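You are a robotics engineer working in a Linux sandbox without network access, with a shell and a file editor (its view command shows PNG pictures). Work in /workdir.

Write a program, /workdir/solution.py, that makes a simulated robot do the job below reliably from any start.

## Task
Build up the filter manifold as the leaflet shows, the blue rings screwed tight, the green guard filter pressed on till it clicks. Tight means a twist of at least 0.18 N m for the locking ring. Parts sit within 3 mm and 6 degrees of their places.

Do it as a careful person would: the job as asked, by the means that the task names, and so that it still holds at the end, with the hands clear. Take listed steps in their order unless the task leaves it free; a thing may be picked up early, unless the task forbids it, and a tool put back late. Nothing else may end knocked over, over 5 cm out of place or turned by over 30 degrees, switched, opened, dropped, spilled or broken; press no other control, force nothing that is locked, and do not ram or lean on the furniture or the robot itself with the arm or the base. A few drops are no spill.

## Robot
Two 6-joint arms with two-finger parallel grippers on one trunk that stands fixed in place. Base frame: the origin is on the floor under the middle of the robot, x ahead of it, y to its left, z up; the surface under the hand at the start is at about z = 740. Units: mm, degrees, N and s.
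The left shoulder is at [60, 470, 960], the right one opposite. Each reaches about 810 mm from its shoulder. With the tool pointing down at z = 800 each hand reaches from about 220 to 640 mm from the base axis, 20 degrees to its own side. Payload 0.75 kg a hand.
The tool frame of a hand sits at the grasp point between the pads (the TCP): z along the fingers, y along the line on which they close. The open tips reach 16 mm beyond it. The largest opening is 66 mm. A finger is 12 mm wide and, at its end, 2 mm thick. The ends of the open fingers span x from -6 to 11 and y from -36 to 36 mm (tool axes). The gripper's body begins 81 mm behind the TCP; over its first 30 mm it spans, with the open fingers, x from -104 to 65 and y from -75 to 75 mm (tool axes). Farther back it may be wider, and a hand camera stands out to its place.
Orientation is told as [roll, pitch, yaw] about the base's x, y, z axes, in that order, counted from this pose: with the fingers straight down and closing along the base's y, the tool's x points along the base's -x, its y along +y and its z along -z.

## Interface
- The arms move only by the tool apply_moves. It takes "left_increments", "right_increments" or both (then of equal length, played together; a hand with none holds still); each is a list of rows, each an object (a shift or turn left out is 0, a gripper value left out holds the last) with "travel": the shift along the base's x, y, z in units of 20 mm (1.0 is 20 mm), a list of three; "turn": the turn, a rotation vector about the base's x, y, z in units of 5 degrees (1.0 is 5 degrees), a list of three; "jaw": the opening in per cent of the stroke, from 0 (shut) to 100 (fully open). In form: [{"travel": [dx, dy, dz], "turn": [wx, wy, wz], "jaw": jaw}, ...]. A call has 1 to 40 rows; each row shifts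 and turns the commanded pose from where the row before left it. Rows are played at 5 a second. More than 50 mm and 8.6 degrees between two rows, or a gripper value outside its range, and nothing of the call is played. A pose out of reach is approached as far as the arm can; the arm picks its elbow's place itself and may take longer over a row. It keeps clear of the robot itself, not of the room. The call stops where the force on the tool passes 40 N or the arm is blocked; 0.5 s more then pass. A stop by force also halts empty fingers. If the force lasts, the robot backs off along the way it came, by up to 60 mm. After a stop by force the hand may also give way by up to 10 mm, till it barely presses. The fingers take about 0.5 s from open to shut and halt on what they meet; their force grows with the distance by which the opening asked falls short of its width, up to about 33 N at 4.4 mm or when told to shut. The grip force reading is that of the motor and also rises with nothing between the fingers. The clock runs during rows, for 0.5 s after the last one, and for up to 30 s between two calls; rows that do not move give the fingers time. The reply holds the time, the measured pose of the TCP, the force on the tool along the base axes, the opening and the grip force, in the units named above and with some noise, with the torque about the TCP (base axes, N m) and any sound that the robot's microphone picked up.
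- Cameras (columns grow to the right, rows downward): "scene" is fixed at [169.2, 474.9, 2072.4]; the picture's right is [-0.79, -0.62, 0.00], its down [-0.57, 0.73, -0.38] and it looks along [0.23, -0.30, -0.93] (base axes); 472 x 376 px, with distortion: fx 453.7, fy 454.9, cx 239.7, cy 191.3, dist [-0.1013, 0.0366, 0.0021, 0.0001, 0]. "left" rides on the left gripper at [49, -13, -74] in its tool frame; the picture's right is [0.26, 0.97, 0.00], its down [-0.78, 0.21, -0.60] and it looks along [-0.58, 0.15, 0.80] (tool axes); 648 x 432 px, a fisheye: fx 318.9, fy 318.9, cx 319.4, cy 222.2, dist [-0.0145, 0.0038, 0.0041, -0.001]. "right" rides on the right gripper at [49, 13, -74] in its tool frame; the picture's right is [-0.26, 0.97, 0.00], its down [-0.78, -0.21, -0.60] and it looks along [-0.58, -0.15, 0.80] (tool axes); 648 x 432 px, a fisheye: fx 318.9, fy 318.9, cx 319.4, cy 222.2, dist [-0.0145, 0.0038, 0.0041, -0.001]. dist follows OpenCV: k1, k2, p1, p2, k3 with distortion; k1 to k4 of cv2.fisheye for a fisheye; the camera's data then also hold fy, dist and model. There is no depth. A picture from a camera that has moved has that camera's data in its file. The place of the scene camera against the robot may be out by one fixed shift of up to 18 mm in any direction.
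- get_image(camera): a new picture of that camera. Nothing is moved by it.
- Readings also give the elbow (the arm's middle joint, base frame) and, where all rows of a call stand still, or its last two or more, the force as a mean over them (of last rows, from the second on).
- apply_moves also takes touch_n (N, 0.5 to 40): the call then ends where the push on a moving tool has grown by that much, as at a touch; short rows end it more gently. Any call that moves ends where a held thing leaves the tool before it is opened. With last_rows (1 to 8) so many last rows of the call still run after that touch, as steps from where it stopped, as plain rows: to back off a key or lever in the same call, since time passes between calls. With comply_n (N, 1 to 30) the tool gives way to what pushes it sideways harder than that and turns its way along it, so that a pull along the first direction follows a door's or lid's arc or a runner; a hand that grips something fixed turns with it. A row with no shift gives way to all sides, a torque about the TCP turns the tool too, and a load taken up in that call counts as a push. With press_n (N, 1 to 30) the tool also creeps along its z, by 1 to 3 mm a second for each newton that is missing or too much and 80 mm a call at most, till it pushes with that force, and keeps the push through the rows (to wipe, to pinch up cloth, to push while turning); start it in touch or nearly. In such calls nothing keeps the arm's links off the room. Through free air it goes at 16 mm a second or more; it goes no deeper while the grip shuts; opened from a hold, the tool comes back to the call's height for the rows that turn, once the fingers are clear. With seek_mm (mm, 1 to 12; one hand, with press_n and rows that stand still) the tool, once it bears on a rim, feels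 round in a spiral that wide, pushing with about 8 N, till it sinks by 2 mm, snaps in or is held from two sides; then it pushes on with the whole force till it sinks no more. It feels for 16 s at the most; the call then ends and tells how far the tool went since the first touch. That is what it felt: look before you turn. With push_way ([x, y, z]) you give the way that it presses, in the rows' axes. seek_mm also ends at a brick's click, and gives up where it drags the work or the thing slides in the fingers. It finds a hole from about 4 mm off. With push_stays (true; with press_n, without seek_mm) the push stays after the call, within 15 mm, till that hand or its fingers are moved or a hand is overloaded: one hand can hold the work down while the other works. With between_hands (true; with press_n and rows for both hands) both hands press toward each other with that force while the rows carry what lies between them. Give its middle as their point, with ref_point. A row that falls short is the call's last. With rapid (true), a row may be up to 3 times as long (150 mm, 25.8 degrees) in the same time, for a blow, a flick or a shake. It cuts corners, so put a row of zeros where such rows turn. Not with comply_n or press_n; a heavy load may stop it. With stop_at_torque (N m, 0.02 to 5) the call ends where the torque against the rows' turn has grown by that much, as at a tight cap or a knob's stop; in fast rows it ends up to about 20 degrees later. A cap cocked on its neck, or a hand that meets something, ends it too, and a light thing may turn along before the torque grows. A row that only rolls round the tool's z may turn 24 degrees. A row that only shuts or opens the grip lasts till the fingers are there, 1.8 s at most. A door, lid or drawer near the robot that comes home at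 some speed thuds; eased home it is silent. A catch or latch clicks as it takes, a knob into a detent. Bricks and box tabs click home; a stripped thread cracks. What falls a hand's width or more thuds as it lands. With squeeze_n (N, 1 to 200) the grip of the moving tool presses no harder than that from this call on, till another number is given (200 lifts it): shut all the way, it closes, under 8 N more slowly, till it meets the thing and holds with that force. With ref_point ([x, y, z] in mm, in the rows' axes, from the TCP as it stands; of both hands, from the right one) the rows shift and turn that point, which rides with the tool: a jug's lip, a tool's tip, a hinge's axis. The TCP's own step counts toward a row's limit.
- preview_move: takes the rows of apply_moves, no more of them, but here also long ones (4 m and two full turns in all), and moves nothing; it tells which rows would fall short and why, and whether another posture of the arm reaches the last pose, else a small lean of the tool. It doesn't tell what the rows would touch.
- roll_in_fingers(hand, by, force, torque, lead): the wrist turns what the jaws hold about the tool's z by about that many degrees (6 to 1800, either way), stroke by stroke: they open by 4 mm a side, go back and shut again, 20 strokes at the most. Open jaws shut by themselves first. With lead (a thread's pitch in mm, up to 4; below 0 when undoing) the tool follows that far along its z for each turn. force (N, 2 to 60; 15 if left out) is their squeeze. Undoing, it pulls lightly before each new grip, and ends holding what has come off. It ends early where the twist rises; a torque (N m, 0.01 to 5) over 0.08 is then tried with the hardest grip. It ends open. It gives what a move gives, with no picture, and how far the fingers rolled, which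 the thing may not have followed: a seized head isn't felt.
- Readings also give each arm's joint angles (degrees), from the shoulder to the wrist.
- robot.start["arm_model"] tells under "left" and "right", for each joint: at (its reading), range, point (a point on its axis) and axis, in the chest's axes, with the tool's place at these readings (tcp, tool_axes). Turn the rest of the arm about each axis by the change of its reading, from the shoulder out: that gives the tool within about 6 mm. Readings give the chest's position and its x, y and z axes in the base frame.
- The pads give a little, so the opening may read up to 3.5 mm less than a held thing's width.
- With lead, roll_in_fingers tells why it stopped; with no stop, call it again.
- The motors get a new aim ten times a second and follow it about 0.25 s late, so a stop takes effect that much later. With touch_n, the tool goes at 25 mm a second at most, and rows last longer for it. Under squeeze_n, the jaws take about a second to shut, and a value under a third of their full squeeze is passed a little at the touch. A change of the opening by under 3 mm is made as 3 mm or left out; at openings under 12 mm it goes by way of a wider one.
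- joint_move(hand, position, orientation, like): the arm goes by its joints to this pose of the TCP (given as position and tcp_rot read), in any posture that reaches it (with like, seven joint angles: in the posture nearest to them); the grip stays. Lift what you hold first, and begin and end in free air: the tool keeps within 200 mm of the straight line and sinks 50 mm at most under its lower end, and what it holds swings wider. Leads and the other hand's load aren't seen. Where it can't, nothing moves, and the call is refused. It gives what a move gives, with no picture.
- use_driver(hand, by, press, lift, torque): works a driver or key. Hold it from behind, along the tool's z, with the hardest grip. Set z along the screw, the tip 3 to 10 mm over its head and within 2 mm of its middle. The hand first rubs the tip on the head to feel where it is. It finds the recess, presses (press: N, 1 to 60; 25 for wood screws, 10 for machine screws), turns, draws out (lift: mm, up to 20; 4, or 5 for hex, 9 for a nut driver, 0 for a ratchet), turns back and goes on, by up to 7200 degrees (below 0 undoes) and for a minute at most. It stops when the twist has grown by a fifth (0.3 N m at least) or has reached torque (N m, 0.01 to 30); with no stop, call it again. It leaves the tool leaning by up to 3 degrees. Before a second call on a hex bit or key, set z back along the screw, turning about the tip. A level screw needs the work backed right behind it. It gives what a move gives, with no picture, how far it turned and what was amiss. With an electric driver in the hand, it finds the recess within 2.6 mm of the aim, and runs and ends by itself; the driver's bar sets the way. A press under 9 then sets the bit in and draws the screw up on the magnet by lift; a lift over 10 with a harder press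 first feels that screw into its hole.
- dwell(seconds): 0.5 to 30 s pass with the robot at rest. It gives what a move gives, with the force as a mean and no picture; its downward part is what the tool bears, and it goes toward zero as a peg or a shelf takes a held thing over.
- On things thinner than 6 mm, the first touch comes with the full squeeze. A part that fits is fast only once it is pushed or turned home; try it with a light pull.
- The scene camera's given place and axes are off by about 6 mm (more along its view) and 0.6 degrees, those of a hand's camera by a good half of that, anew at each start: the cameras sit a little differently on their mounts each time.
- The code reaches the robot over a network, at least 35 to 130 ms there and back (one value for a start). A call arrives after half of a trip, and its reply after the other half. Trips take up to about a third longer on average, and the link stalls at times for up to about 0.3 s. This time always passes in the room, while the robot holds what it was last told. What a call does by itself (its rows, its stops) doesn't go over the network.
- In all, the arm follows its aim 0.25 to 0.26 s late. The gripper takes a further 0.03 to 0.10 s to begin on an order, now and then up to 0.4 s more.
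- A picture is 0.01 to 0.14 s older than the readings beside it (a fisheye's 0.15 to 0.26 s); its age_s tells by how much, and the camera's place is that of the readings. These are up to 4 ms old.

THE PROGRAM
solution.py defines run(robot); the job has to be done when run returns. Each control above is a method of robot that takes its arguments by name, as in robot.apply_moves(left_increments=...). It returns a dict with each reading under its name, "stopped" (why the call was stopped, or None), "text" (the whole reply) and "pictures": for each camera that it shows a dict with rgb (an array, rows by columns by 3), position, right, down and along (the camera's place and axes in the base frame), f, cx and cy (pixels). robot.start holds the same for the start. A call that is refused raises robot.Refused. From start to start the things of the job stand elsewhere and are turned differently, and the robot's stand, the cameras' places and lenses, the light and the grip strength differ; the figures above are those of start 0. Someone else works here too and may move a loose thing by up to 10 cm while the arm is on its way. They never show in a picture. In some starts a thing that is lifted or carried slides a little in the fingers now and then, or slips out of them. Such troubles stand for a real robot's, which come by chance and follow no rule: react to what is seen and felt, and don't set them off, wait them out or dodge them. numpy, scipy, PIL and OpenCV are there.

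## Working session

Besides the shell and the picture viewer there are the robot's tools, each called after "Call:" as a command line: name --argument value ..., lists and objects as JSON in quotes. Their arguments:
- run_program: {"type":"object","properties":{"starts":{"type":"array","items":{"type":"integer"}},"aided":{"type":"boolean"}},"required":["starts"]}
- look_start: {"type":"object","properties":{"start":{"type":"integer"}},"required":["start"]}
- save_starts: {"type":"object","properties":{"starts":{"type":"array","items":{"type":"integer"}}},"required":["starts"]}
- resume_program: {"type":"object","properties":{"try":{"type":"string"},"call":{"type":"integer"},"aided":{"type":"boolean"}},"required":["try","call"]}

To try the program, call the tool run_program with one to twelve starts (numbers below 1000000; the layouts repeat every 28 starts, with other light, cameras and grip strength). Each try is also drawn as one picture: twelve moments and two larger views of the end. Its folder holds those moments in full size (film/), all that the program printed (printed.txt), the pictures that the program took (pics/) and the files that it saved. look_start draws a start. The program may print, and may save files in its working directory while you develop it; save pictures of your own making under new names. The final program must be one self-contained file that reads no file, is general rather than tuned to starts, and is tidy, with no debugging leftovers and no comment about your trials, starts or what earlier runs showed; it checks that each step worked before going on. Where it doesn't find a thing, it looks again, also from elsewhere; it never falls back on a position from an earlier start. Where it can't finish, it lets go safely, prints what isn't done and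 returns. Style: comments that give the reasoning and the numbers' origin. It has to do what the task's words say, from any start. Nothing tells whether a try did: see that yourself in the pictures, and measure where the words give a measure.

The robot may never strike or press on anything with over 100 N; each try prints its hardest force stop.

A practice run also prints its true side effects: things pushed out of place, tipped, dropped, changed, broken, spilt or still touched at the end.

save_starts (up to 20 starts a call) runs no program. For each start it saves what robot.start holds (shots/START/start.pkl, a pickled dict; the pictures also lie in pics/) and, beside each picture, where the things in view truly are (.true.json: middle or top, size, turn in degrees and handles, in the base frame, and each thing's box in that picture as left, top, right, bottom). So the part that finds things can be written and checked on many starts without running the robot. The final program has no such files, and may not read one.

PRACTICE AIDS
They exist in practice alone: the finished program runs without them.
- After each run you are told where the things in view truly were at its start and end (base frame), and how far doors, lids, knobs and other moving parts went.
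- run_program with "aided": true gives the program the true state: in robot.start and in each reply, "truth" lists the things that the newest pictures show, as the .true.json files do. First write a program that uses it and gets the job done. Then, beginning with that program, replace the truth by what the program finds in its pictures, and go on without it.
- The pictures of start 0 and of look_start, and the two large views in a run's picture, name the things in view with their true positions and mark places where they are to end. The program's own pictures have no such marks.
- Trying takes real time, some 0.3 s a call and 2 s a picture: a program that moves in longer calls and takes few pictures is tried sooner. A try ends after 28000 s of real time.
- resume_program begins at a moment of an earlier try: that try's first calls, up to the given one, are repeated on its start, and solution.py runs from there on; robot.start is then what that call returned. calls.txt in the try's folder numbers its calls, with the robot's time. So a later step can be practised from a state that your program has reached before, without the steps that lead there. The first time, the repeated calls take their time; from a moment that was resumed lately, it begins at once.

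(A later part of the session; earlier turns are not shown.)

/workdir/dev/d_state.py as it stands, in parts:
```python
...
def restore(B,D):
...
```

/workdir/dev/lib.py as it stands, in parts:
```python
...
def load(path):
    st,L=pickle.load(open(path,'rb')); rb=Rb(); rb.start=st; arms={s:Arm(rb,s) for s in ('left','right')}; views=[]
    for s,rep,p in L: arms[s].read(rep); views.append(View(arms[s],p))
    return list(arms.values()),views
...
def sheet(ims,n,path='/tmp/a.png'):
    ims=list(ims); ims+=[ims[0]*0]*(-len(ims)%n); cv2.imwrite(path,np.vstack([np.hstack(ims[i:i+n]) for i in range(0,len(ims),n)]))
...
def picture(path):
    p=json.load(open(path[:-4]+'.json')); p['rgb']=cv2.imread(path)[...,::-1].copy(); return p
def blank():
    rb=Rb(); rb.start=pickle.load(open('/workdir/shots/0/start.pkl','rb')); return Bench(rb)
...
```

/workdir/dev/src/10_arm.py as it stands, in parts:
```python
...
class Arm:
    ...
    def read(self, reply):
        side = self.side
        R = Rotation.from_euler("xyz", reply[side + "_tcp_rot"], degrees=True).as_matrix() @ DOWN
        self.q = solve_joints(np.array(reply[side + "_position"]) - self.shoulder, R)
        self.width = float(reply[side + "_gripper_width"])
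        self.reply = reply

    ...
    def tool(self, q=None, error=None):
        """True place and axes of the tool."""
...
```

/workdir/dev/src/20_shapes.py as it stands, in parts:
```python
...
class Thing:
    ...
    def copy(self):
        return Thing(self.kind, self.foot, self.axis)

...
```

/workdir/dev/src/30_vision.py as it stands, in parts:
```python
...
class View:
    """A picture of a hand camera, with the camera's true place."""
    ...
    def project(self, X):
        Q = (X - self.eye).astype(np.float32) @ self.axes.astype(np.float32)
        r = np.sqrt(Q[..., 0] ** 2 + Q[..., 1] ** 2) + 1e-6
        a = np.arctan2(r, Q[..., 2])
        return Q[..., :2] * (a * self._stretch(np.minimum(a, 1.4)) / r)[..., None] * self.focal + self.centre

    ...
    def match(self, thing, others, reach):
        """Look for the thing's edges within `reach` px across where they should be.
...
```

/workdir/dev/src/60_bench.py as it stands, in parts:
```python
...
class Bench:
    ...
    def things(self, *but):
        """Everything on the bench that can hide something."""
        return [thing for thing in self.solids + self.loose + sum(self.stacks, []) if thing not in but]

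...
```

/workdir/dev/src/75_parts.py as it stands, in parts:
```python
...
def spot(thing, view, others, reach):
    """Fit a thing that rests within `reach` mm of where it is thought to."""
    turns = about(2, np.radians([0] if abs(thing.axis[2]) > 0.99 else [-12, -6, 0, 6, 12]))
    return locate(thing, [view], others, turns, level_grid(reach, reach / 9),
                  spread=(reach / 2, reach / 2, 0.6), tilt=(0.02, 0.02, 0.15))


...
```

```bash
cd /workdir/dev; cat src/60_bench.py; cat x_common.py lib.py build.py vs.py
```

```text
# ----------------------------------------------------------------------------- the bench

STEPS = ("guard", "bung", "head", "frit", "funnel", "ring", "lid")  # the leaflet's order
COUNTS = {kind: 1 if kind == "guard" else 3 for kind in STEPS}
UNIT = ("head", "frit", "funnel", "ring")

# What each part is put on, and how far its foot then lies above that one's foot (mm, measured in
# pictures of fitted parts; the ring before it is turned).
Seat = collections.namedtuple("Seat", "on rise")
SEATS = {"guard": Seat("nipple", 46.4), "bung": Seat("cup", 46.0), "head": Seat("bung", -2.0),
         "frit": Seat("head", 62.5), "funnel": Seat("frit", 3.5), "ring": Seat("funnel", -3.2),
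         "unit": Seat("bung", -2.0), "lid": Seat("unit", 120.0)}


def seat_on(stack, kind):
    """The part as it is to sit on the stack. Above the head all is centred on that, not on the frit."""
    base = stack[2] if kind in UNIT[1:] else stack[-1]
    rise = sum(SEATS[name].rise for name in (UNIT[1:UNIT.index(kind) + 1] if kind in UNIT[1:] else [kind]))
    return Thing(kind, base.at(rise), base.axis if base.kind != "bung" else UP)


# Poses of the left hand (the right one mirrors them) for the first look round: x, y, z, and
# heading, tilt and roll in degrees. They cover the arm's side, high enough for an arm that is
# not yet calibrated, and differ enough to tell the errors of its joints apart.
SURVEY = [(280, 430, 980, 0, -8, 0), (440, 440, 980, 0, 0, 0), (590, 410, 980, -10, 12, 0),
          (560, 140, 970, -20, 22, 0), (430, 130, 970, -25, 0, 0), (280, 130, 980, -15, -8, 0),
          (430, 290, 940, -95, 15, 0), (470, 130, 920, -42, 42, 0), (470, 150, 950, -40, 22, -70),
          (400, 260, 940, 45, 15, 0)]
REST = (250, 500, 1040, 0, 0, 0)  # out of the other arm's way and sight


def posture(arm, x, y, z, heading, tilt, roll):
    R = about(2, arm.sign * heading * DEG) @ about(1, -tilt * DEG) @ DOWN @ about(2, arm.sign * roll * DEG)
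    return arm.joints(np.array([x, arm.sign * y, z], float), R)


class Bench:
    """What is known of the work place, and the looking that keeps it up to date."""

    def __init__(self, robot):
        self.robot = robot
        self.arms = left, right = Arm(robot, "left"), Arm(robot, "right")
        left.other, right.other = right, left
        self.solids, self.walls = [], [Block(corners) for corners in ROBOT]
        self.stacks, self.loose = [], []  # each stack: its cup or nipple, then what sits on it
        self.doubtful = []  # likenesses of parts that were too faint to be sure of
        self.units = 0  # how many rings have been screwed on
        self.unchecked = []  # stacks that may have been disturbed
        self.lost = []  # the kinds that the last hunt left missing
        self.origin, self.frame = None, None
        self.scene = None  # where a part was last handled
        self.working = None  # the arm that is away from its rest

    def things(self, *but):
        """Everything on the bench that can hide something."""
        return [thing for thing in self.solids + self.loose + sum(self.stacks, []) if thing not in but]

    def obstacles(self, *but):
        return self.things(*but) + self.walls

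    def missing(self):
        """The kinds of which a part's place isn't known."""
        parts = self.loose + sum(self.stacks, []) + [arm.load for arm in self.arms if arm.load]
        known = collections.Counter(thing.kind for thing in parts)
        known.update(UNIT * self.units)
        return [kind for kind, count in {**COUNTS, "unit": self.units}.items() if known[kind] < count]

    def under(self, thing):
        """The stacks on which a loose thing lies: none, as a rule."""
        return [stack for stack in self.stacks if thing.middle[2] > TABLE + 52
                and np.linalg.norm((thing.middle - stack[0].foot)[:2]) < 30]

    def wanting(self, kind, but=None):
        """The stacks that are ready for this kind and have nothing else lying on them."""
        taken = sum((self.under(thing) for thing in self.loose if thing is not but), [])
        return [stack for stack in self.stacks if stack[-1].kind == SEATS[kind].on and stack not in taken]

    def cells(self):
        grid = box(np.arange(BENCH_X[0] + 30, 370, CELL), np.arange(BENCH_Y[0] + 30, BENCH_Y[1], CELL), [20])
        return self.origin + grid @ self.frame.T

    def look(self, arm):
        return View(arm, self.robot.get_image(camera=arm.side)["pictures"][arm.side])

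    def travel(self, arm, goal, jaw=None):
        """Take the arm to these joints round everything known, the other arm resting meanwhile."""
        if self.working not in (arm, None):
            self.rest()
        self.working = arm
        load = None if arm.load is None else arm.load.skin
        way = route(arm, goal, max(arm.width, jaw or 0), self.obstacles(), load)
        arm.follow([(q, 40) for q in way], jaw)

    def rest(self):
        if self.working is not None:
            self.travel(self.working, posture(self.working, *REST), jaw=66)
            self.working = None

    def view_from(self, point, distance, shunned=(), arms=None):
        """A picture of the point by the arm that gets it best, from another side than those shunned."""
        offers = [(*vantage(arm, point, distance, self.obstacles(), [view.eye for view in shunned]), arm)
                  for arm in arms or self.arms]
        cost, q, arm = min(offers, key=lambda offer: offer[0] + 2 * (offer[2] is not self.working))
        if not np.isfinite(cost):
            raise Unseen("no pose shows that place")
        self.travel(arm, q, jaw=66)
        return self.look(arm)

    def survey(self):
        """Look round with both hands; calibrate the arms; find the fixtures and the parts."""
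        views, (left, right) = [], self.arms
        right.follow([(posture(right, *REST), 45)])
        for arm in self.arms:
            for pose in SURVEY:
                arm.follow([(posture(arm, *pose), 45)])
                views.append(self.look(arm))
            place_camera(arm, views[-len(SURVEY):])
            if arm is left:
                arm.follow([(posture(arm, *REST), 45)])
        self.working = right
        self.understand(views)
        for arm, y in ((right, -130), (right, -20), (left, 20), (left, 130)):
            views.append(self.view_from(self.origin + self.frame @ (0, y, 60), 190, views[20:][-1:], [arm]))
        self.calibrate(views, common_spots(views))
        self.doubtful = []
        self.search(views, self.cells())
        return views

    def understand(self, views):
        pairs = common_spots(views)
        calibrate_roughly(self.arms, views, pairs)
        seats = find_manifold(views, box(np.arange(300, 650, CELL), np.arange(-270, 400, CELL), [TABLE + 50]))
        if seats is None:
            raise Trouble("the manifold was not found")
        self.stacks = [[seat] for seat in seats]
        for seat in seats:
            refit(seat, views, seats, spread=(3, 3, 1), tilt=0.001)
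        self.lay_out(views, pairs)
        self.search(views, self.cells(), thorough=False)
        self.calibrate(views, pairs)

    def lay_out(self, views, pairs):
        cups = np.array([stack[0].foot for stack in self.stacks[:3]])
        along = unit((cups[2] - cups[0]) * (1, 1, 0))
        self.origin, self.frame = np.r_[cups.mean(0)[:2], TABLE], np.array([np.cross(along, UP), along, UP]).T
        solids, walls = fixtures(self.origin, self.frame)
        for view in views:
            view.overlook([])
        self.solids = solids + [find_leaflet(views, pairs)]
        self.walls = walls + [Block(corners) for corners in ROBOT]

    def calibrate(self, views, pairs):
        marks = [stack[0] for stack in self.stacks] + [
            thing for thing in self.loose
            if thing.kind != "head" and thing.axis[2] > 0.999 and abs(thing.foot[2] - TABLE) < 2]
        for mark in marks:
            mark.axis = UP
        calibrate_finely(views, pairs, marks, self.things())
        self.lay_out(views, pairs)
        for thing in self.loose:
            if thing not in marks:
                refit(thing, views, self.things(), spread=(3, 3, 3), tilt=0.1)

    def search(self, views, cells, thorough=True):
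        """Look in these pictures and squares for the parts whose place isn't known.

        The likely poses are tried first: standing, then any rest, then leaning on something."""
        for stage, coloured in itertools.product(range(3 if thorough else 1), (True, False)):
            kinds, found = [kind for kind in self.missing() if (kind in COLOURS) == coloured], []
            if not kinds:
                continue
            for view in views:
                view.overlook(self.things())
            places = [] if coloured else busy_cells(cells, views)
            for kind in kinds:
                shape = SHAPES[kind]
                poses = shape.poses([[0], shape.rests[1:], np.radians([25, 120, 150])][stage])
                poses += [(UP, shape.middle + RACK_FLOOR)] * (stage == 1)
                if coloured:
                    places = [place for place in blob_places(kind, views)
                              if np.linalg.norm(cells - place, axis=1).min() < CELL
                              and all(thing.gap(place) > 5 for thing in self.loose if thing.kind == kind)]
                found += candidates(kind, poses, places, views, 10, self.things())
                if kind == "frit" and stage == 0:  # on its post, or slid off that and leaning on it
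                    posts = self.origin + box([FRIT_STAND], np.arange(-90, 91, CELL), [POST]) @ self.frame.T
                    poses = [(axis, height + 4) for axis, height in shape.poses([27 * DEG])]
                    found += candidates(kind, poses + [(UP, POST + shape.middle)], posts, views, 8)
            self.accept(found, views, tilt=0.1 if stage else 0.02)

    def accept(self, found, views, tilt, least=SURE):
        """Fit these guesses to the pictures and keep the good ones; the rest may be worth a closer look."""
        fitted = []
        for thing, seen_by in zip(found, views_of([thing.middle for thing in found], views, 6)):
            options = dict(views=seen_by, others=self.things(), spread=(10, 10, 3), tilt=tilt)
            if fit(thing, **options) > 0.3:
                # A barrel looks alike from both ends: the rival with more edges beyond chance wins.
                rivals = [thing] if thing.kind == "frit" else [thing, thing.flipped()]
                fitted.append(max(rivals, key=lambda rival: (fit(rival, **options) - 0.35) * rival.seen))
        for thing in sorted(fitted, key=lambda thing: -thing.score):
            if thing.kind in self.missing() and not any(clash(thing, other) for other in self.things()):
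                (self.loose if thing.score > least else self.doubtful).append(thing)

    def review(self, views):
        """Forget the loose parts that these pictures show to be gone."""
        for thing, seen_by in zip(list(self.loose), views_of([thing.middle for thing in self.loose], views, 3)):
            trial = thing.copy()
            if fit(trial, seen_by, self.things(thing), spread=(2, 2, 1), tilt=0.02) < 0.3 and trial.seen > 60:
                self.loose.remove(thing)

    def look_closer(self, least):
        doubts, self.doubtful = best_of([(thing.score, thing) for thing in self.doubtful
                                         if thing.kind in self.missing() and thing.score > 0.38], 4), []
        for _, thing in doubts:
            if thing.kind in self.missing() and not any(clash(thing, other) for other in self.things()):
                views = []
                for _ in range(3):
                    views += self.views_from([thing.middle], 170, views)
                self.accept([thing], views, 0.1, least)

    def views_from(self, points, distance, shunned=()):
        """Pictures of those of the points that an arm can get to see."""
        views = []
        for point in points:
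            with contextlib.suppress(Unseen):
                views.append(self.view_from(point, distance, shunned))
        return views

    def hunt(self, centre):
        """Look till every part's place is known: round the centre, if any, then all over the bench."""
        cells, views = self.cells(), []
        if centre is not None:
            centre = np.r_[centre[:2], TABLE + 20]
            for _ in range(3):
                views += self.views_from([centre], 270, views)
            self.doubtful = []
            self.review(views)
            self.search(views, cells[np.linalg.norm(cells - centre, axis=1) < 200])
        # The search goes up one side and down the other; each round looks from new sides.
        tour = self.origin + np.array([(x, y, 20) for i, y in enumerate(range(-500, 501, 167))
                                       for x in (-110, 60, 230)[::(-1) ** i]]) @ self.frame.T
        for least in (SURE - 0.04, SURE - 0.08):
            self.look_closer(least)
            if self.missing():
                views += self.views_from(tour, 270, views[-len(tour):])
                self.review(views)
                self.search(views, cells)
        self.look_closer(SURE - 0.1)
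        self.lost = self.missing()
def choose(B,thing,seat,arm,rise=45.):
    a=grasp_costs(arm,thing,B.obstacles(thing)); goal=Thing(thing.kind,seat)
    b=grasp_costs(arm,goal,B.obstacles(thing),rise); b[np.abs(SLANTS)>GRIPS[thing.kind].slant]=np.inf
    i=(a.min(1)+b.min(1)+(SLANTS/(30*DEG))**2).argmin(); print(thing.kind,thing.foot,arm.side,'slant',SLANTS[i]/DEG,'turn',TURNS[a[i].argmin()]/DEG,TURNS[b[i].argmin()]/DEG,a[i].min(),b[i].min())
    return SLANTS[i],TURNS[a[i].argmin()],TURNS[b[i].argmin()]
def rel(arm,d):
    s=arm.sideways(); return np.array([d@np.cross(s,UP),d@s,d[2]])
def pick(B,arm,thing,slant,turn):
    p,R=grasp_poses(thing,slant,turn)
    B.travel(arm,arm.joints(p-HOVER*R[:,2],R),jaw=opening(thing.kind))
    v=B.look(arm); f0=thing.foot.copy(); fit(thing,[v],B.things(),spread=(4,4,.5),tilt=.01,reaches=(6,4,2,2)); print('  hover fit',thing.foot-f0,'%.2f'%thing.score); shot(B,v,[thing],thing.kind+'_hover')
    p,R=grasp_poses(thing,slant,turn); goal=p+R@PINCH
    glide(arm,p+UP*9,R,step=10,rest=False); print('  pick',end=''); steer(arm,PINCH,goal+UP*.5,1.5)
    grip(arm,0,GRIPS[thing.kind].squeeze); print(' shut',rel(arm,arm.at(PINCH)-goal),arm.width)
    hold(arm,thing); arm.load.foot[1]-= (arm.load.foot+arm.load.axis*GRIPS[thing.kind].height)[1]; B.loose.remove(thing)
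    p,R=arm.tool(); glide(arm,p+UP*45,R,step=10); inspect(B,arm)
def inspect(B,arm,name='held'):
    v=B.look(arm); t=carried(arm); old=arm.load
    fit(t,[v],(),spread=(3,.5,3),tilt=(.02,.15,.02),frame=arm.tool()[1],reaches=(8,5,3,2,2)); hold(arm,t)
    print('  in hand',name,': foot',arm.load.foot,'d',arm.load.foot-old.foot,'axis d',(arm.load.axis-old.axis)/DEG,'%.2f'%t.score,'w',arm.width); shot(B,v,[t],t.kind+'_'+name); return v
def over(arm,foot,turn=None):
    t=carried(arm); p,R=arm.tool(); R=spin(np.cross(t.axis,UP))@R
    return foot-R@arm.load.foot,R
def bring(B,arm,stack,seat,turn,depth):
    y=grasp_poses(Thing('ring',seat),0.,turn)[1][:,1]; turn=np.arctan2(y[1],y[0])-np.pi/2
    a=arm.load.axis; yy=unit(np.array([0,1.,0])-a*a[1]); Rl=np.array([np.cross(yy,a),yy,a]); R=about(2,turn)@Rl
    p=seat-R@arm.load.foot
    B.travel(arm,arm.joints(p+UP*(depth+28),R)); v=inspect(B,arm,'over')
    top=stack[-1]; f0=top.foot.copy(); c=Thing(top.kind,top.foot,top.axis); fit(c,[v],B.things(top)+[carried(arm)],spread=(1.5,1.5,.3),tilt=.001,reaches=(4,3,2)); print('  target d',c.foot-f0,'%.2f'%c.score)
    shot(B,v,[carried(arm),c],'target'); seat=seat+(c.foot-f0)*(1,1,0)
    p,R=over(arm,seat+UP*(depth+12)); glide(arm,p,R,step=5,rest=False)
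    return seat
def enter(arm,seat,depth,clear=3.,tol=.6,spiral=True):
    f=arm.load.foot; rim=seat+UP*depth
    print('  steer',end=''); steer(arm,f,rim+UP*2,tol,dip=1.5); print('\n  sink',end='')
    if sink(arm,f,rim-UP*clear)<.5: print(' in'); return True
    print('\n   spiral',end=''); c=np.zeros(3); off=(rim-arm.at(f))*(1,1,0)
    for k in range(24*spiral):
        a=k*np.pi/2.6; n=off+(1.5+.25*k)*np.array([np.cos(a),np.sin(a),0]); arm.nudge(n-c); c=n; say(arm,rim-arm.at(f),f)
        if (arm.at(f)-rim)[2]<-clear: arm.nudge(off-c); print(' in'); return True
    print(' blocked'); return False
def release(B,arm,stack,seat):
    arm.aim(arm.q,8)
    t=carried(arm); print('  relaxed foot-seat',t.foot-seat,'axis',t.axis/DEG); grip(arm,opening(t.kind)); arm.load=None; print('  opened',arm.tool()[0])
    p,R=arm.tool(); glide(arm,p-R[:,2]*HOVER,R,step=10); v=B.look(arm); t.axis=UP
    fit(t,[v],B.things(),spread=(1,1,6),tilt=.05,reaches=(6,4,2,2)); print('  placed foot-seat',t.foot-seat,'axis',t.axis/DEG,'%.2f'%t.score); stack.append(t); shot(B,v,stack,t.kind+'_placed')
def nearest(B,kind,xy): return min([t for t in B.loose if t.kind==kind],key=lambda t:np.linalg.norm(t.foot[:2]-xy))
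def push(arm,seat,forces):
    f=arm.load.foot; R=arm.tool()[1]; xy=arm.at(f)[:2]
    for n in forces:
        here=arm.at(f); press(arm,f,np.r_[xy,max(seat[2],here[2]-10)],R,n); r=arm.reply; txt=r['text']
        print('  push',n,rel(arm,arm.at(f)-seat),'F',rel(arm,np.array(r[arm.side+'_contact_force'])),'axis',rel(arm,carried(arm).axis)[:2]/DEG,txt[:txt.find('time:')].replace('\n',' ')[:100],{k:v for k,v in r.items() if not k.startswith(('left','right','chest','text','time','pictures','stop','truth'))})
        if r['stopped']: break
import glob,pickle,time,sys,json,os
sys.path.insert(0,'/workdir/dev')
for f in sorted(glob.glob('/workdir/dev/src/[0-9]*.py')): exec(compile(open(f).read(),f,'exec'))
np.set_printoptions(precision=2,suppress=True,linewidth=200)
class Rb: pass
def load(path):
    st,L=pickle.load(open(path,'rb')); rb=Rb(); rb.start=st; arms={s:Arm(rb,s) for s in ('left','right')}; views=[]
    for s,rep,p in L: arms[s].read(rep); views.append(View(arms[s],p))
    return list(arms.values()),views
def truth(k):
    T={}
    for f in glob.glob(f'/workdir/shots/{k%28}/pics/*.true.json'):
        for e in json.load(open(f))['things']: T[tuple(e['centre'])]=e
    return [(e['name'].split()[-1].replace('disc','frit'),np.array(e['centre']),e.get('tilt')) for e in T.values()]
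def draw(v,things=(),s=1,blocks=(),flip=True):
    im=cv2.resize(v.rgb[...,::-1],None,fx=s,fy=s,interpolation=cv2.INTER_CUBIC)
    def dots(U,col):
        for u in U: cv2.circle(im,tuple(np.round(((u+.5)*s-.5)*16).astype(int)),10,col,-1,shift=4)
    for t in things:
        m=v.match(t,list(things)+list(blocks),2)
        if m: dots(v.project(m[0]),(0,255,255) if t.kind not in('lid','frit','funnel') else (255,0,255))
    for b in blocks:
        c=b.corners; on=np.abs(c@b.planes[:,:3].T+b.planes[:,3])<.05
        for i in range(len(c)):
            for j in range(i):
                if (on[i]&on[j]).sum()>=2:
                    X=np.linspace(c[i],c[j],int(np.linalg.norm(c[i]-c[j])/3)+2); X=X[v.shows(X)]; dots(v.project(X),(0,255,0))
    return im[::-1,::-1].copy() if flip else im
def sheet(ims,n,path='/tmp/a.png'):
    ims=list(ims); ims+=[ims[0]*0]*(-len(ims)%n); cv2.imwrite(path,np.vstack([np.hstack(ims[i:i+n]) for i in range(0,len(ims),n)]))
def loadcal(k,name='cal'):
    arms,views=load(f'/workdir/runs/011_start{k}/log.pkl'); E,S=pickle.load(open(f'/tmp/{name}{k}.pkl','rb'))[:2]
    for a,(e,x) in zip(arms,E): a.error,a.expected=e,x
    for v,s in zip(views,S): v.slack=s; v.place()
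    return arms,views
exec(open('/workdir/dev/d_state.py').read())
def bench(k,run='033'):
    d=f'/workdir/runs/{run}_start{k}/'; arms,views=load(d+'log.pkl'); E,S=pickle.load(open(d+'cal.pkl','rb'))
    B=restore(Bench(arms[0].robot),pickle.load(open(d+'ck_survey.pkl','rb'))[1]); m=dict(zip(arms,B.arms))
    for v,s in zip(views,S): v.arm=m[v.arm]; v.slack=s; v.place()
    return B,views
LOGS=[32,33,36,37,39,40,43,44,46,47,49,50]

def picture(path):
    p=json.load(open(path[:-4]+'.json')); p['rgb']=cv2.imread(path)[...,::-1].copy(); return p
def blank():
    rb=Rb(); rb.start=pickle.load(open('/workdir/shots/0/start.pkl','rb')); return Bench(rb)
def note(*a,end='\n'): pass
def shot(*a): pass
"""build.py main.py [checkpoint.pkl] | build.py final"""
import sys,glob,base64,zlib,pickle
D='/workdir/dev/'
parts=[open(f).read() for f in sorted(glob.glob(D+'src/[0-9]*.py'))]
if sys.argv[1]=='final': parts=[''.join(l for l in p.splitlines(True) if not l.rstrip().endswith('#D')) for p in parts]
else:
    state=''
    if len(sys.argv)>2:
        raw=open(sys.argv[2],'rb').read(); state=base64.b64encode(zlib.compress(raw)).decode(); print('call',pickle.loads(raw)[0])
    parts+=[f'STATE={state!r}',open(D+'d_state.py').read(),open(D+'d_run.py').read(),open(D+sys.argv[1]).read()]
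open('/workdir/solution.py','w').write('\n\n'.join(p.rstrip('\n')+'\n' for p in parts))
import sys,glob,cv2,numpy as np
d=sys.argv[1]; fs=[f for f in sorted(glob.glob(f'/workdir/runs/{d}*/v*.jpg')) if len(sys.argv)<3 or any(a in f for a in sys.argv[2].split(','))]
if len(sys.argv)>3: fs=eval('fs['+sys.argv[3]+']')
ims=[]
for f in fs:
    im=cv2.imread(f)[200:864,290:1010]; im=cv2.resize(im,None,fx=.6,fy=.6,interpolation=cv2.INTER_AREA); cv2.putText(im,f.split('/')[-1][1:-4],(3,14),0,.5,(0,255,0),1); ims.append(im)
n=min(4,len(ims)); ims+=[ims[0]*0]*(-len(ims)%n); cv2.imwrite('/tmp/a.png',np.vstack([np.hstack(ims[i:i+n]) for i in range(0,len(ims),n)]))
```

```bash
cd /workdir/dev; cat src/50_plan.py | sed -n 1,172p; cat d_run.py d_state.py sm.py pr.py
```

```text
# ----------------------------------------------------------------------------- planning

TIPS = np.array([3.0, 0, 16])  # the middle between the fingertips (tool frame)
PINCH = TIPS - (0, 0, 5)  # where parts are held
SLANTS = np.arange(-172.5, 181, 7.5) * DEG
TURNS, FINE_TURNS = np.arange(0, 360, 15) * DEG, np.arange(0, 360, 5) * DEG
HOVER = 65.0  # from this far back the hand camera shows a part whole, clear of the fingers
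CRAMPED = 1.5  # mm of room, beyond what is asked to spare, that are too few for the wide opening

# Where each part is taken: the height of the pinch on its outline, its width there, the most that
# the fingers may slant against its axis when it is fitted, the squeeze (N; 200 is the hardest
# grip) and by how much pads and part give under that. A bung goes oval under more than a light grip.
Grip = collections.namedtuple("Grip", "height width slant squeeze give", defaults=(200, 2))
GRIPS = {"guard": Grip(24.5, 43.6, 38 * DEG), "bung": Grip(24, 42, 38 * DEG, 8, 4),
         "head": Grip(48, 49.8, 46 * DEG), "frit": Grip(6.5, 35.8, 38 * DEG),
         "funnel": Grip(45, 42.6, 46 * DEG), "ring": Grip(10, 58.2, 46 * DEG),
         "unit": Grip(67.8, 58.2, 46 * DEG), "lid": Grip(19, 13.4, 46 * DEG)}

# The gripper's body as seen by the other hand (tool frame): rails, the two cameras, the wrist.
BODY = [((-32, 32), (-75, 75), (-115, -81)), ((-107, -30), (-26, 26), (-140, -85)),
        ((30, 68), (-32, 32), (-110, -70)), ((-38, 38), (-42, 42), (-230, -115))]
ROBOT = [box((-230, 182), (-600, 600), (760, 835)), box((-40, 135), (395, 545), (835, 990)),
         box((-40, 135), (-545, -395), (835, 990))]


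def opening(kind, cramped=False):
    return min(66.0, GRIPS[kind].width + (9 if cramped else 18))


@functools.lru_cache(None)
def hand_points(width):
    """Points on the hand, and the extra room (mm) that each asks for: more far from the tips."""
    points = []
    for z in (16.1, 10, 3, -5, -14, -24, -34, -44, -52, -66):
        x0, x1, y0, y1 = (np.interp(-z, -FINGER[[0, 1, 3, 4], 0], FINGER[[0, 1, 3, 4], k]) for k in range(1, 5))
        across = np.linspace(x0, x1, int((x1 - x0) / 11) + 2)
        points += [box(across, side * (width / 2 + np.array([y0, y1])), [z]) for side in (-1, 1)]
    for solid in BODY:
        grid = box(*(np.linspace(low, high, int((high - low) / 24) + 2) for low, high in solid))
        points.append(grid[np.isclose(grid[..., None], solid).any((1, 2))])
    points = np.vstack(points)
    return points, np.interp(-points[:, 2], (0, 70), (0, 7))


def room(X, spare, obstacles, most=30.0, floor=TABLE - 4):
    """The least gap between each set of points (..., n, 3) and the bench or the obstacles.

    The bench counts as 4 mm lower, as its height is well known and touching it does no harm."""
    flat = X.reshape(-1, 3)
    x, y, z = columns = np.ascontiguousarray(flat.T, np.float32)
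    gaps, least, greatest = flat[:, 2] - floor, columns.min(1), columns.max(1)
    for obstacle in obstacles:
        skin = obstacle.skin
        low, high = np.float32(skin.min(0) - most - 8), np.float32(skin.max(0) + most + 8)
        if (low < greatest).all() and (high > least).all():
            near = np.flatnonzero((z < high[2]) & (x > low[0]) & (x < high[0]) & (y > low[1]) & (y < high[1]))
            gaps[near] = np.minimum(gaps[near], obstacle.gap(flat[near]))
    return np.minimum((gaps.reshape(X.shape[:-1]) - spare).min(-1), most)


def hand_room(p, R, width, obstacles, load=None, care=1.0, most=30.0):
    """The gap round the hand in these poses, with the points of a load (tool frame)."""
    points, spare = hand_points(round(width))
    spare = care * spare
    if load is not None:
        points, spare = np.vstack([points, load]), np.r_[spare, np.zeros(len(load))]
    return room(p[..., None, :] + points @ np.swapaxes(R, -1, -2), spare, obstacles, most)


def strain(q):
    """How awkward a posture is: near the joints' ends, or far from those of the calibration."""
    margin = np.minimum(q - LOWEST, HIGHEST - q) / DEG
    return ((np.maximum(0, 1 - margin / 14) ** 2).sum(-1) * 2
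            + (q[..., 3] / (70 * DEG)) ** 2 + (q[..., 5] / (120 * DEG)) ** 2)


def gap_cost(gap):
    return np.where(gap > 0.5, 24 / (np.abs(gap) + 1) ** 1.3 - 0.4, np.inf)


def pose_costs(arm, p, R, kind, obstacles, rise=45.0):
    """What it costs to handle a part in these tool poses; infinite where the hand can't get in and out.

    The open hand comes and goes along its fingers, the laden one from `rise` mm above. Where
    it is cramped, a narrower opening and less room to spare will do, at a price."""
    back = R[..., 2]
    ways = np.stack([p, p - HOVER * back, p + UP * rise, p - 0.4 * HOVER * back, p + UP * rise / 2])
    costs = strain(arm.joints(ways[:3], np.stack([R] * 3))).max(0) + 4 * (1 + back[..., 2]) ** 2
    good = np.isfinite(costs) & (back[..., 2] < -np.cos(63 * DEG))
    costs[~good] = np.inf
    if good.any():
        ways, R = ways[:, good], R[good]
        gap = hand_room(ways, R, opening(kind), obstacles, most=14).min(0)
        extra, cramped = gap_cost(gap), (gap > -9) & (gap <= CRAMPED)
        if cramped.any():
            gap = hand_room(ways[:, cramped], R[cramped], opening(kind, True), obstacles, care=0.4, most=10).min(0)
            extra[cramped] = 7 + gap_cost(gap)
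        costs[good] += extra
    return costs


def jaw_for(p, R, kind, obstacles):
    return opening(kind, hand_room(np.array([p, p - 0.4 * HOVER * R[:, 2]]), np.array([R, R]), opening(kind),
                                   obstacles).min() <= CRAMPED)


def grasp_axes(axis, slant=SLANTS[:, None], turn=TURNS):
    """Tool axes that pinch a thing across its axis, slanted against it and turned about it."""
    return frame_of(axis) @ about(2, turn) @ about(1, -slant) @ DOWN


def grasp_place(thing, R, height=None):
    return thing.at(height or GRIPS[thing.kind].height) - R @ PINCH


def grasp_costs(arm, thing, obstacles, rise=45.0, turns=TURNS):
    """Costs by slant and turn."""
    R = grasp_axes(thing.axis, turn=turns)
    return pose_costs(arm, grasp_place(thing, R), R, thing.kind, obstacles, rise)


def best_stroke(costs):
    """(cost, first index, steps) of the best clockwise sweep through these costs by turn."""
    return min((costs[np.arange(first - steps, first + 1)].max() + 30 / steps, first, steps)
               for first in range(len(TURNS)) for steps in range(1, 9))


def hand_blocks(p, R):
    """An open hand as an obstacle for the other."""
    return [Block(p + corners @ R.T)
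            for corners in [box(*solid) for solid in BODY] + [block.corners for block in finger_blocks(66)]]


def route(arm, goal, width, obstacles, load=None):
    """Joint waypoints to the goal: straight if that is clear, else with the shoulder raised between."""
    best, most = None, -np.inf
    ends = np.array([arm.q, goal])
    at_ends = hand_room(*arm.tool(ends), width, obstacles, load)
    for first, second in sorted(itertools.product((0, 7, 14, 24, 36), repeat=2), key=sum):
        way = np.array([ends[0], *(ends - np.outer((first, second), np.eye(6)[1]) * DEG), ends[1]])
        q = np.vstack([np.linspace(a, b, int(np.abs(b - a).max() / (2.5 * DEG)) + 2)
                       for a, b in zip(way, way[1:])])
        p, R = arm.tool(q)
        # The arm cuts corners and trails by up to 20 mm; near the ends there may be less room.
        wanted = np.minimum(22, (at_ends - 1 + 0.15 * np.linalg.norm(p[:, None] - p[[0, -1]], axis=2)).min(1))
        margin = (hand_room(p, R, width, obstacles, load) - wanted).min()
        if margin > most:
            best, most = [b for a, b in zip(way, way[1:]) if np.abs(b - a).max() > 1e-6], margin
        if margin >= 0:
            break
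    if most < -12:
        raise Trouble("no clear way for the %s arm" % arm.side)
    return best or [goal]


def vantage(arm, point, distance, obstacles, shunned=(), load=None):
    """(cost, joints) of the best pose to see the point from, unlike the shunned eyes."""
    R = about(2, TURNS) @ about(1, -np.arange(-15, 50, 10)[:, None] * DEG) @ DOWN
    way = R @ unit(np.array([0, 0, 80.0]) - arm.lens)  # just below the fingertips in the picture
    eye = point - way * distance
    p = eye - R @ arm.lens
    q = arm.joints(p, R)
    costs = np.nan_to_num(strain(q) + 0.4 * np.abs(q - arm.q).sum(-1), nan=np.inf)
    for other in shunned:
        costs += 6 * np.maximum(0, 1 - angle(way, unit(point - other)) / (40 * DEG))
    good = np.isfinite(costs)
    if good.any():
        sight = point - way[good][:, None] * np.arange(45, distance, 8)[:, None]
        costs[good] += (np.where(hand_room(p[good], R[good], 66, obstacles, load) > 18, 0, np.inf)
                        + 0.3 * np.maximum(0, 18 - room(sight, 0, obstacles)))
    best = np.unravel_index(costs.argmin(), costs.shape)
    return costs[best], q[best]
import sys
np.set_printoptions(precision=1,suppress=True,linewidth=200)
class Proxy:
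    def __init__(s,robot,n=0): s.r=robot; s.n=n; s.start=robot.start; s.Refused=robot.Refused; s.t=0; s.log=[]; s.B=None
    def __getattr__(s,k):
        f=getattr(s.r,k)
        def g(**kw):
            if k=='get_image' and s.B is not None and s.B.origin is not None: pickle.dump((s.n+1,kw['camera'],sys._getframe(2).f_code.co_name,dump(s.B)),open('looks.pkl','ab'))
            rep=f(**kw); s.n+=1; s.t=rep.get('time',s.t); s.log.append((s.n,k,kw,{a:b for a,b in rep.items() if a not in('pictures','text')})); return rep
        return g
def checkpoint(B,name):
    B.arms[0].read(B.robot.dwell(seconds=0.5)); pickle.dump((B.robot.n,dump(B)),open(f'ck_{name}.pkl','wb')); print('CHECK',name,B.robot.n,'t',B.robot.t,'cpu %.0f'%time.process_time())
def begin(robot):
    if STATE:
        n,D=pickle.loads(zlib.decompress(base64.b64decode(STATE))); return restore(Bench(Proxy(robot,n)),D)
    return Bench(Proxy(robot))
def draw(v,things=(),others=(),s=2):
    im=cv2.resize(v.rgb[...,::-1],None,fx=s,fy=s,interpolation=cv2.INTER_CUBIC)
    for t in things:
        m=v.match(t,list(things)+list(others),2)
        if m:
            for u in v.project(m[0]): cv2.circle(im,tuple(np.round(((u+.5)*s-.5)*16).astype(int)),12,(0,255,255) if t.kind not in('lid','frit','funnel') else (255,0,255),-1,shift=4)
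    return im[::-1,::-1].copy()
def shot(B,v,things,name):
    cv2.imwrite(f'v{B.robot.n:04d}_{name}.jpg',draw(v,things,B.things()))
def tell(arm,tag=''):
    r=arm.reply; s=arm.side; txt=r['text']; i=txt.find('time:')
    print('  ',tag,'p',arm.tool()[0],'F',np.array(r[s+'_contact_force']),'T',r[s+'_ft_torque'],'w',arm.width,r[s+'_gripper_force'],r['stopped'],{k:v for k,v in r.items() if not k.startswith(('left','right','chest','text','time','pictures','stopped','truth'))},txt[:i].replace('\n',' ')[:400])
def rel(arm,d):
    s=arm.sideways(); return np.array([d@np.cross(s,UP),d@s,d[2]])
def say(arm,off,point): print('(%.1f %.1f %.1f|%.0f)'%(*rel(arm,-off),arm.bearing()),end='')
def note(*a,end='\n'):
    f=lambda x:'%.2f'%x if isinstance(x,(float,np.floating)) else '['+' '.join(map(f,x))+']' if isinstance(x,list) else str(x)
    print(*map(f,a),end=end)
def progress(B,step):
    if B.robot.n==B.robot.__dict__.get('last'): return
    B.robot.last=B.robot.n
    pickle.dump(B.robot.log,open('calls.pkl','wb'))
    pickle.dump((B.robot.n,dump(B)),open(f'ck_{B.robot.n}.pkl','wb')); print('== DONE',step[0].__name__,*[a for a in step[1:] if isinstance(a,str)],'call',B.robot.n,'t',B.robot.t,'cpu %.0f'%time.process_time(),flush=True)
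import pickle,time,base64,zlib
def dump(B):
    T=lambda t:(t.kind,t.foot,t.axis,{k:v for k,v in t.__dict__.items() if k not in('shape',)})
    return dict(arms=[{k:(T(v) if isinstance(v,Thing) else v) for k,v in a.__dict__.items() if k not in('robot','reply','other','sounds')} for a in B.arms],solids=[b.corners for b in B.solids],walls=[b.corners for b in B.walls],
        stacks=[[T(t) for t in s] for s in B.stacks],loose=[T(t) for t in B.loose],units=B.units,unchecked=[B.stacks.index(s) for s in B.unchecked],lost=B.lost,scene=B.scene,origin=B.origin,frame=B.frame,working=None if B.working is None else B.arms.index(B.working))
def restore(B,D):
    def T(e):
        t=Thing(*e[:3]); t.__dict__.update(e[3]); return t
    for a,d in zip(B.arms,D['arms']):
        a.__dict__.update(d)
        if a.load is not None: a.load=T(a.load)
    B.solids=[Block(c) for c in D['solids']]; B.walls=[Block(c) for c in D['walls']]; B.stacks=[[T(t) for t in s] for s in D['stacks']]; B.loose=[T(t) for t in D['loose']]
    B.unchecked=[B.stacks[i] for i in D.get('unchecked',[])]; B.lost=D.get('lost',[]); B.scene=D.get('scene')
    B.units=D.get('units',0); B.origin,B.frame=D['origin'],D['frame']; B.working=None if D['working'] is None else B.arms[D['working']]
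    return B
import sys,glob,re
for d in sorted(glob.glob(f'/workdir/runs/{sys.argv[1]}*')):
    out=[]; t0=0
    for l in open(d+'/printed.txt'):
        if m:=re.search(r'== DONE (\w+) ?(\w*) call (\d+) t (\S+)',l):
            t=float(m[4]); out.append('%s:%.0f'%((m[2] if m[1]=='fetch' else m[1])[:4],t-t0)+('@'+m[3] if out and out[-1][0]=='<' or m[1]=='survey' else '')); t0=t
        elif m:=re.search(r'trying again: (.*)',l): out.append('<'+m[1].replace('the ','')[:42]+'>')
        elif m:=re.search(r'^GONE (\S+)',l): out.append('g'+m[1][:-1])
        elif m:=re.search(r'^(HUNT.*|hunted .*\w.*|END.*|\w*Error.*)',l): out.append(m[1].replace("'",''))
    print(d[-7:],*out); print()
import sys,re,glob
# pr.py run_start from_call to_call [maxlen] : the printed lines between DONE marks
L=open(glob.glob(f'/workdir/runs/{sys.argv[1]}*/printed.txt')[0]).read().split('\n'); a,b=int(sys.argv[2]),int(sys.argv[3]); w=int(sys.argv[4]) if len(sys.argv)>4 else 400; on=a==0
for l in L:
    m=re.search(r'== DONE.* call (\d+)',l)
    if on and l.strip(): print(l if len(l)<=w else l[:w//2]+' ... '+l[-w//2:])
    if m:
        on=int(m[1])>=a
        if int(m[1])>=b: break
```

```bash
cd /workdir/dev; python3 sm.py 042 | cut -c1-900; ls ../runs/042_start30 | head -80 | tr '\n' ' '
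```

```text
start30 surv:100@51 make:49 make:47 guar:42 bung:58 bung:46 bung:57 head:35 head:34 head:44 frit:33 frit:38 frit:36 funn:36 funn:42 funn:43 <ring did not go home> <ring did not go home> <ring did not go home> carr:83@563 ring:39 g3.8 run_:100 tigh:75 ring:41 g4.1 run_:204 tigh:93 <ring did not go home> <ring did not go home> <ring did not go home> carr:98@975 ring:43 g2.3 g1.9 g2.0 g2.7 run_:313 tigh:67 lid:34 lid:37 lid:29 lid:42 chec:6 chec:7 chec:8 chec:14 END [4, 4, 4, 2] 22 2080.5

start33 surv:96@51 guar:63 bung:55 bung:47 bung:52 head:32 <head did not go home> carr:42@265 head:31 frit:30 <frit is not where it was> chec:13@319 frit:39 funn:36 funn:40 funn:35 ring:38 g4.0 run_:107 tigh:75 <ring did not go home> carr:52@593 g0.6 g0.5 g0.5 g0.3 <ring did not take on its thread> g0.8 g1.3 g1.8 g2.1 <ring did not take on its thread> g2.0 g2.0 g2.0 g2.0 <ring did not take on its thread> g1.4 g1.4 g1.1 g1.3 <ring did not take on its thread> g1.9 g1.7 g1.4 g1.9 <ring did not take on its thread> g1.6 g1.5 g1.6 g1.2 <ring did not take on its thread> g1.5 g1.3 g1.5 g1.9 <ring did not take on its thread> g2.0 g3.0 run_:1947 tigh:68 ring:41 g3.5 run_:105 tigh:77 lid:41 lid:44 lid:44 chec:6 chec:8 chec:13 chec:13 END [4, 4, 4, 2] 22 3297.5

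start36 surv:97@51 guar:73 bung:50 bung:49 bung:44 head:30 head:48 head:43 head:54 head:44 frit:35 frit:27 frit:44 funn:35 funn:36 funn:36 funn:40 ring:36 g3.4 run_:96 tigh:113 ring:35 g4.4 run_:113 tigh:77 ring:40 <fingers missed ring> <fingers missed ring> <fingers missed ring> <fingers missed ring> <fingers missed ring> <fingers missed ring> <fingers missed ring> <fingers missed ring> <fingers missed ring> <fingers missed ring> <fingers missed ring> <fingers missed ring> <fingers missed ring> <fingers missed ring> END [3, 6, 3, 2] 18 1581.2

start39 surv:99@51 make:64 <guard did not go home> carr:50@111 bung:50 bung:44 bung:49 head:35 head:43 head:48 head:38 frit:28 frit:28 frit:41 funn:37 funn:40 <no clear way for right arm> carr:48@500 ring:42 g3.8 run_:95 tigh:103 ring:36 <out of left arm's reach> <out of left arm's reach> g1.6 <out of left arm's reach> g-0.6 g0.6 g0.3 g-0.3 <ring did not take on its thread> g1.1 g1.7 g1.2 g2.1 <ring did not take on its thread> g0.7 <out of left arm's reach> <out of left arm's reach> g-5.5 g-6.4 g-5.7 g-1.2 <ring did not take on its thread> g-0.0 g-1.0 g-1.8 g-0.5 <ring did not take on its thread> <out of left arm's reach> <out of left arm's reach> <out of left arm's reach> g-2.0 <out of left arm's reach> g-3.8 g-2.5 g-0.4 g-0.8 <ring did not take on its thread> END [5, 6, 3, 2] 16 3756.1

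start40 surv:99@51 make:53 guar:42 bung:45 bung:49 bung:52 head:31 head:30 head:41 head:36 frit:33 frit:32 frit:32 funn:34 funn:51 funn:46 ring:48 g0.7 g0.3 g0.5 g1.0 <ring did not take on its thread> g1.0 g2.1 g2.9 run_:459 tigh:68 ring:38 <out of left arm's reach> <out of left arm's reach> <fingers missed ring> g1.8 g1.1 g0.5 g-0.0 <ring did not take on its thread> g0.7 g0.8 g1.7 g2.5 <ring did not take on its thread> g6.8 run_:949 tigh:69 <ring did not go home> <ring did not go home> carr:74@1338 g4.4 run_:128 tigh:72 lid:35 lid:40 lid:41 chec:7 chec:8 chec:14 chec:13 END [4, 4, 4, 2] 22 2772.2

start47 surv:98@51 make:55 guar:44 bung:52 bung:45 bung:39 bung:51 head:37 head:36 head:52 head:36 frit:28 frit:38 frit:33 funn:39 funn:39 funn:53 ring:39 g3.3 run_:96 tigh:83 ring:39 <out of left arm's reach> g2.9 run_:203 tigh:70 <no clear way for right arm> carr:63@830 g3.4 run_:99 tigh:72 <right arm was stopped: stopped in row 3 (r> <lid did not go home> <lid did not go home> carr:61@967 lid:38 lid:31 lid:43 chec:7 ZeroDivisionError: float division by zero

calls.pkl calls.txt ck_1011.pkl ck_1140.pkl ck_1186.pkl ck_1212.pkl ck_1240.pkl ck_125.pkl ck_1260.pkl ck_1289.pkl ck_1293.pkl ck_1297.pkl ck_1301.pkl ck_1306.pkl ck_173.pkl ck_209.pkl ck_247.pkl ck_275.pkl ck_301.pkl ck_337.pkl ck_361.pkl ck_387.pkl ck_412.pkl ck_435.pkl ck_462.pkl ck_497.pkl ck_51.pkl ck_563.pkl ck_594.pkl ck_634.pkl ck_685.pkl ck_714.pkl ck_76.pkl ck_839.pkl ck_905.pkl ck_97.pkl ck_975.pkl film film.png looks.pkl pics printed.txt solution.py v0054_funnel_hover.jpg v0064_funnel_held.jpg v0076_funnel_down.jpg v0079_head_hover.jpg v0086_head_held.jpg v0097_head_down.jpg v0100_guard_hover.jpg v0106_guard_held.jpg v0108_guard_over.jpg v0125_guard_placed.jpg v0128_bung_hover.jpg v0134_bung_held.jpg v0136_bung_over.jpg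 v0173_bung_placed.jpg v0175_bung_hover.jpg v0181_bung_held.jpg v0183_bung_over.jpg v0209_bung_placed.jpg v0211_bung_hover.jpg v0217_bung_held.jpg v0219_bung_over.jpg v0247_bung_placed.jpg v0249_head_hover.jpg v0256_head_held.jpg v0258_head_over.jpg v0275_head_placed.jpg v0277_head_hover.jpg v0283_head_held.jpg v0285_head_over.jpg v0301_head_placed.jpg v0303_head_hover.jpg v0310_head_held.jpg v0312_head_over.jpg v0337_head_placed.jpg v0339_frit_hover.jpg v0345_frit_held.jpg v0347_frit_over.jpg 
```

```bash
cd /workdir/dev; cat >> lib.py <<'EOF'
def looks(run):
    """yields (call, caller, bench, view) lazily: list of thunks"""
    d=glob.glob(f'/workdir/runs/{run}*')[0]; L=[]
    with open(d+'/looks.pkl','rb') as f:
        while True:
            try: L.append(pickle.load(f))
            except EOFError: break
    pics=sorted(p for p in glob.glob(d+'/pics/*.png')); pics=sorted(pics,key=lambda p:int(os.path.basename(p).split('_')[0]))[-len(L):]
    def get(i):
        n,cam,caller,D=L[i]; B=restore(blank(),D); arm=B.arms[cam=='right']; return B,arm,View(arm,picture(pics[i]))
    return [(n,caller,D,functools.partial(get,i)) for i,(n,cam,caller,D) in enumerate(L)]
def crop(v,things,centre,half=60,s=4,others=(),dots=True):
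    u=v.project(centre); M=np.array([[-s,0,s*(u[0]+half)],[0,-s,s*(u[1]+half)]],float)
    im=cv2.warpAffine(v.rgb[...,::-1].copy(),M,(int(2*half*s),int(2*half*s)),flags=cv2.INTER_CUBIC)
    for t in things if dots else ():
        m=v.match(t,list(things)+list(others),2)
        if m:
            for p in v.project(m[0])@M[:,:2].T+M[:,2]: cv2.circle(im,tuple(np.round(p*16).astype(int)),16,(0,255,255) if t.kind not in('lid','frit','funnel') else (255,0,255),-1,shift=4)
    return im
EOF
cat > /tmp/f.py <<'EOF'
exec(open('/workdir/dev/lib.py').read())
L=looks('042_start33'); print(len(L),len(glob.glob('/workdir/runs/042_start33/pics/*.png')))
print([(n,c) for n,c,_,_ in L if 340<n<700])
EOF
python3 /tmp/f.py
```

```text
180 203
[(343, 'mount'), (345, 'view_from'), (348, 'reach_for'), (356, 'inspect'), (358, 'inspect'), (372, 'mount'), (375, 'reach_for'), (383, 'inspect'), (385, 'inspect'), (400, 'mount'), (402, 'reach_for'), (408, 'inspect'), (410, 'inspect'), (422, 'mount'), (424, 'reach_for'), (431, 'inspect'), (433, 'inspect'), (451, 'mount'), (453, 'reach_for'), (499, 'run_down'), (501, 'reach_for'), (507, 'inspect'), (510, 'inspect'), (512, 'take_head'), (514, 'take_head'), (533, 'inspect'), (535, 'inspect'), (552, 'mount'), (554, 'reach_for'), (560, 'inspect'), (562, 'inspect'), (573, 'inspect'), (575, 'inspect'), (593, 'mount'), (595, 'reach_for'), (629, 'run_down'), (631, 'reach_for'), (651, 'run_down'), (653, 'reach_for'), (672, 'run_down'), (674, 'reach_for'), (693, 'run_down'), (696, 'reach_for')]
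```

```bash
cd /workdir/dev; cat > /tmp/f.py <<'EOF'
exec(open('/workdir/dev/lib.py').read())
L={n:g for n,c,_,g in looks('042_start33')}
ims=[]
for n in (348,375,402):
    B,arm,v=L[n](); t=min([t for t in B.loose if t.kind=='funnel'],key=lambda t:np.linalg.norm(t.middle-arm.tool()[0]))
    print(spot(t,v,B.things(t),9),t.foot,t.axis)
    ims+=[crop(v,[t],t.middle,85,3,dots=False),crop(v,[t],t.middle,85,3,B.things())]
sheet(ims[0::2]+ims[1::2],3)
EOF
python3 /tmp/f.py
```

```text
0.8177516193630009 [ 337.96 -191.97  740.6 ] [-0.01 -0.    1.  ]
0.7529746810493105 [309.79  78.97 740.64] [-0.  0.  1.]
0.6819014375407688 [515.29 -65.95 739.2 ] [ 0.01 -0.    1.  ]
```

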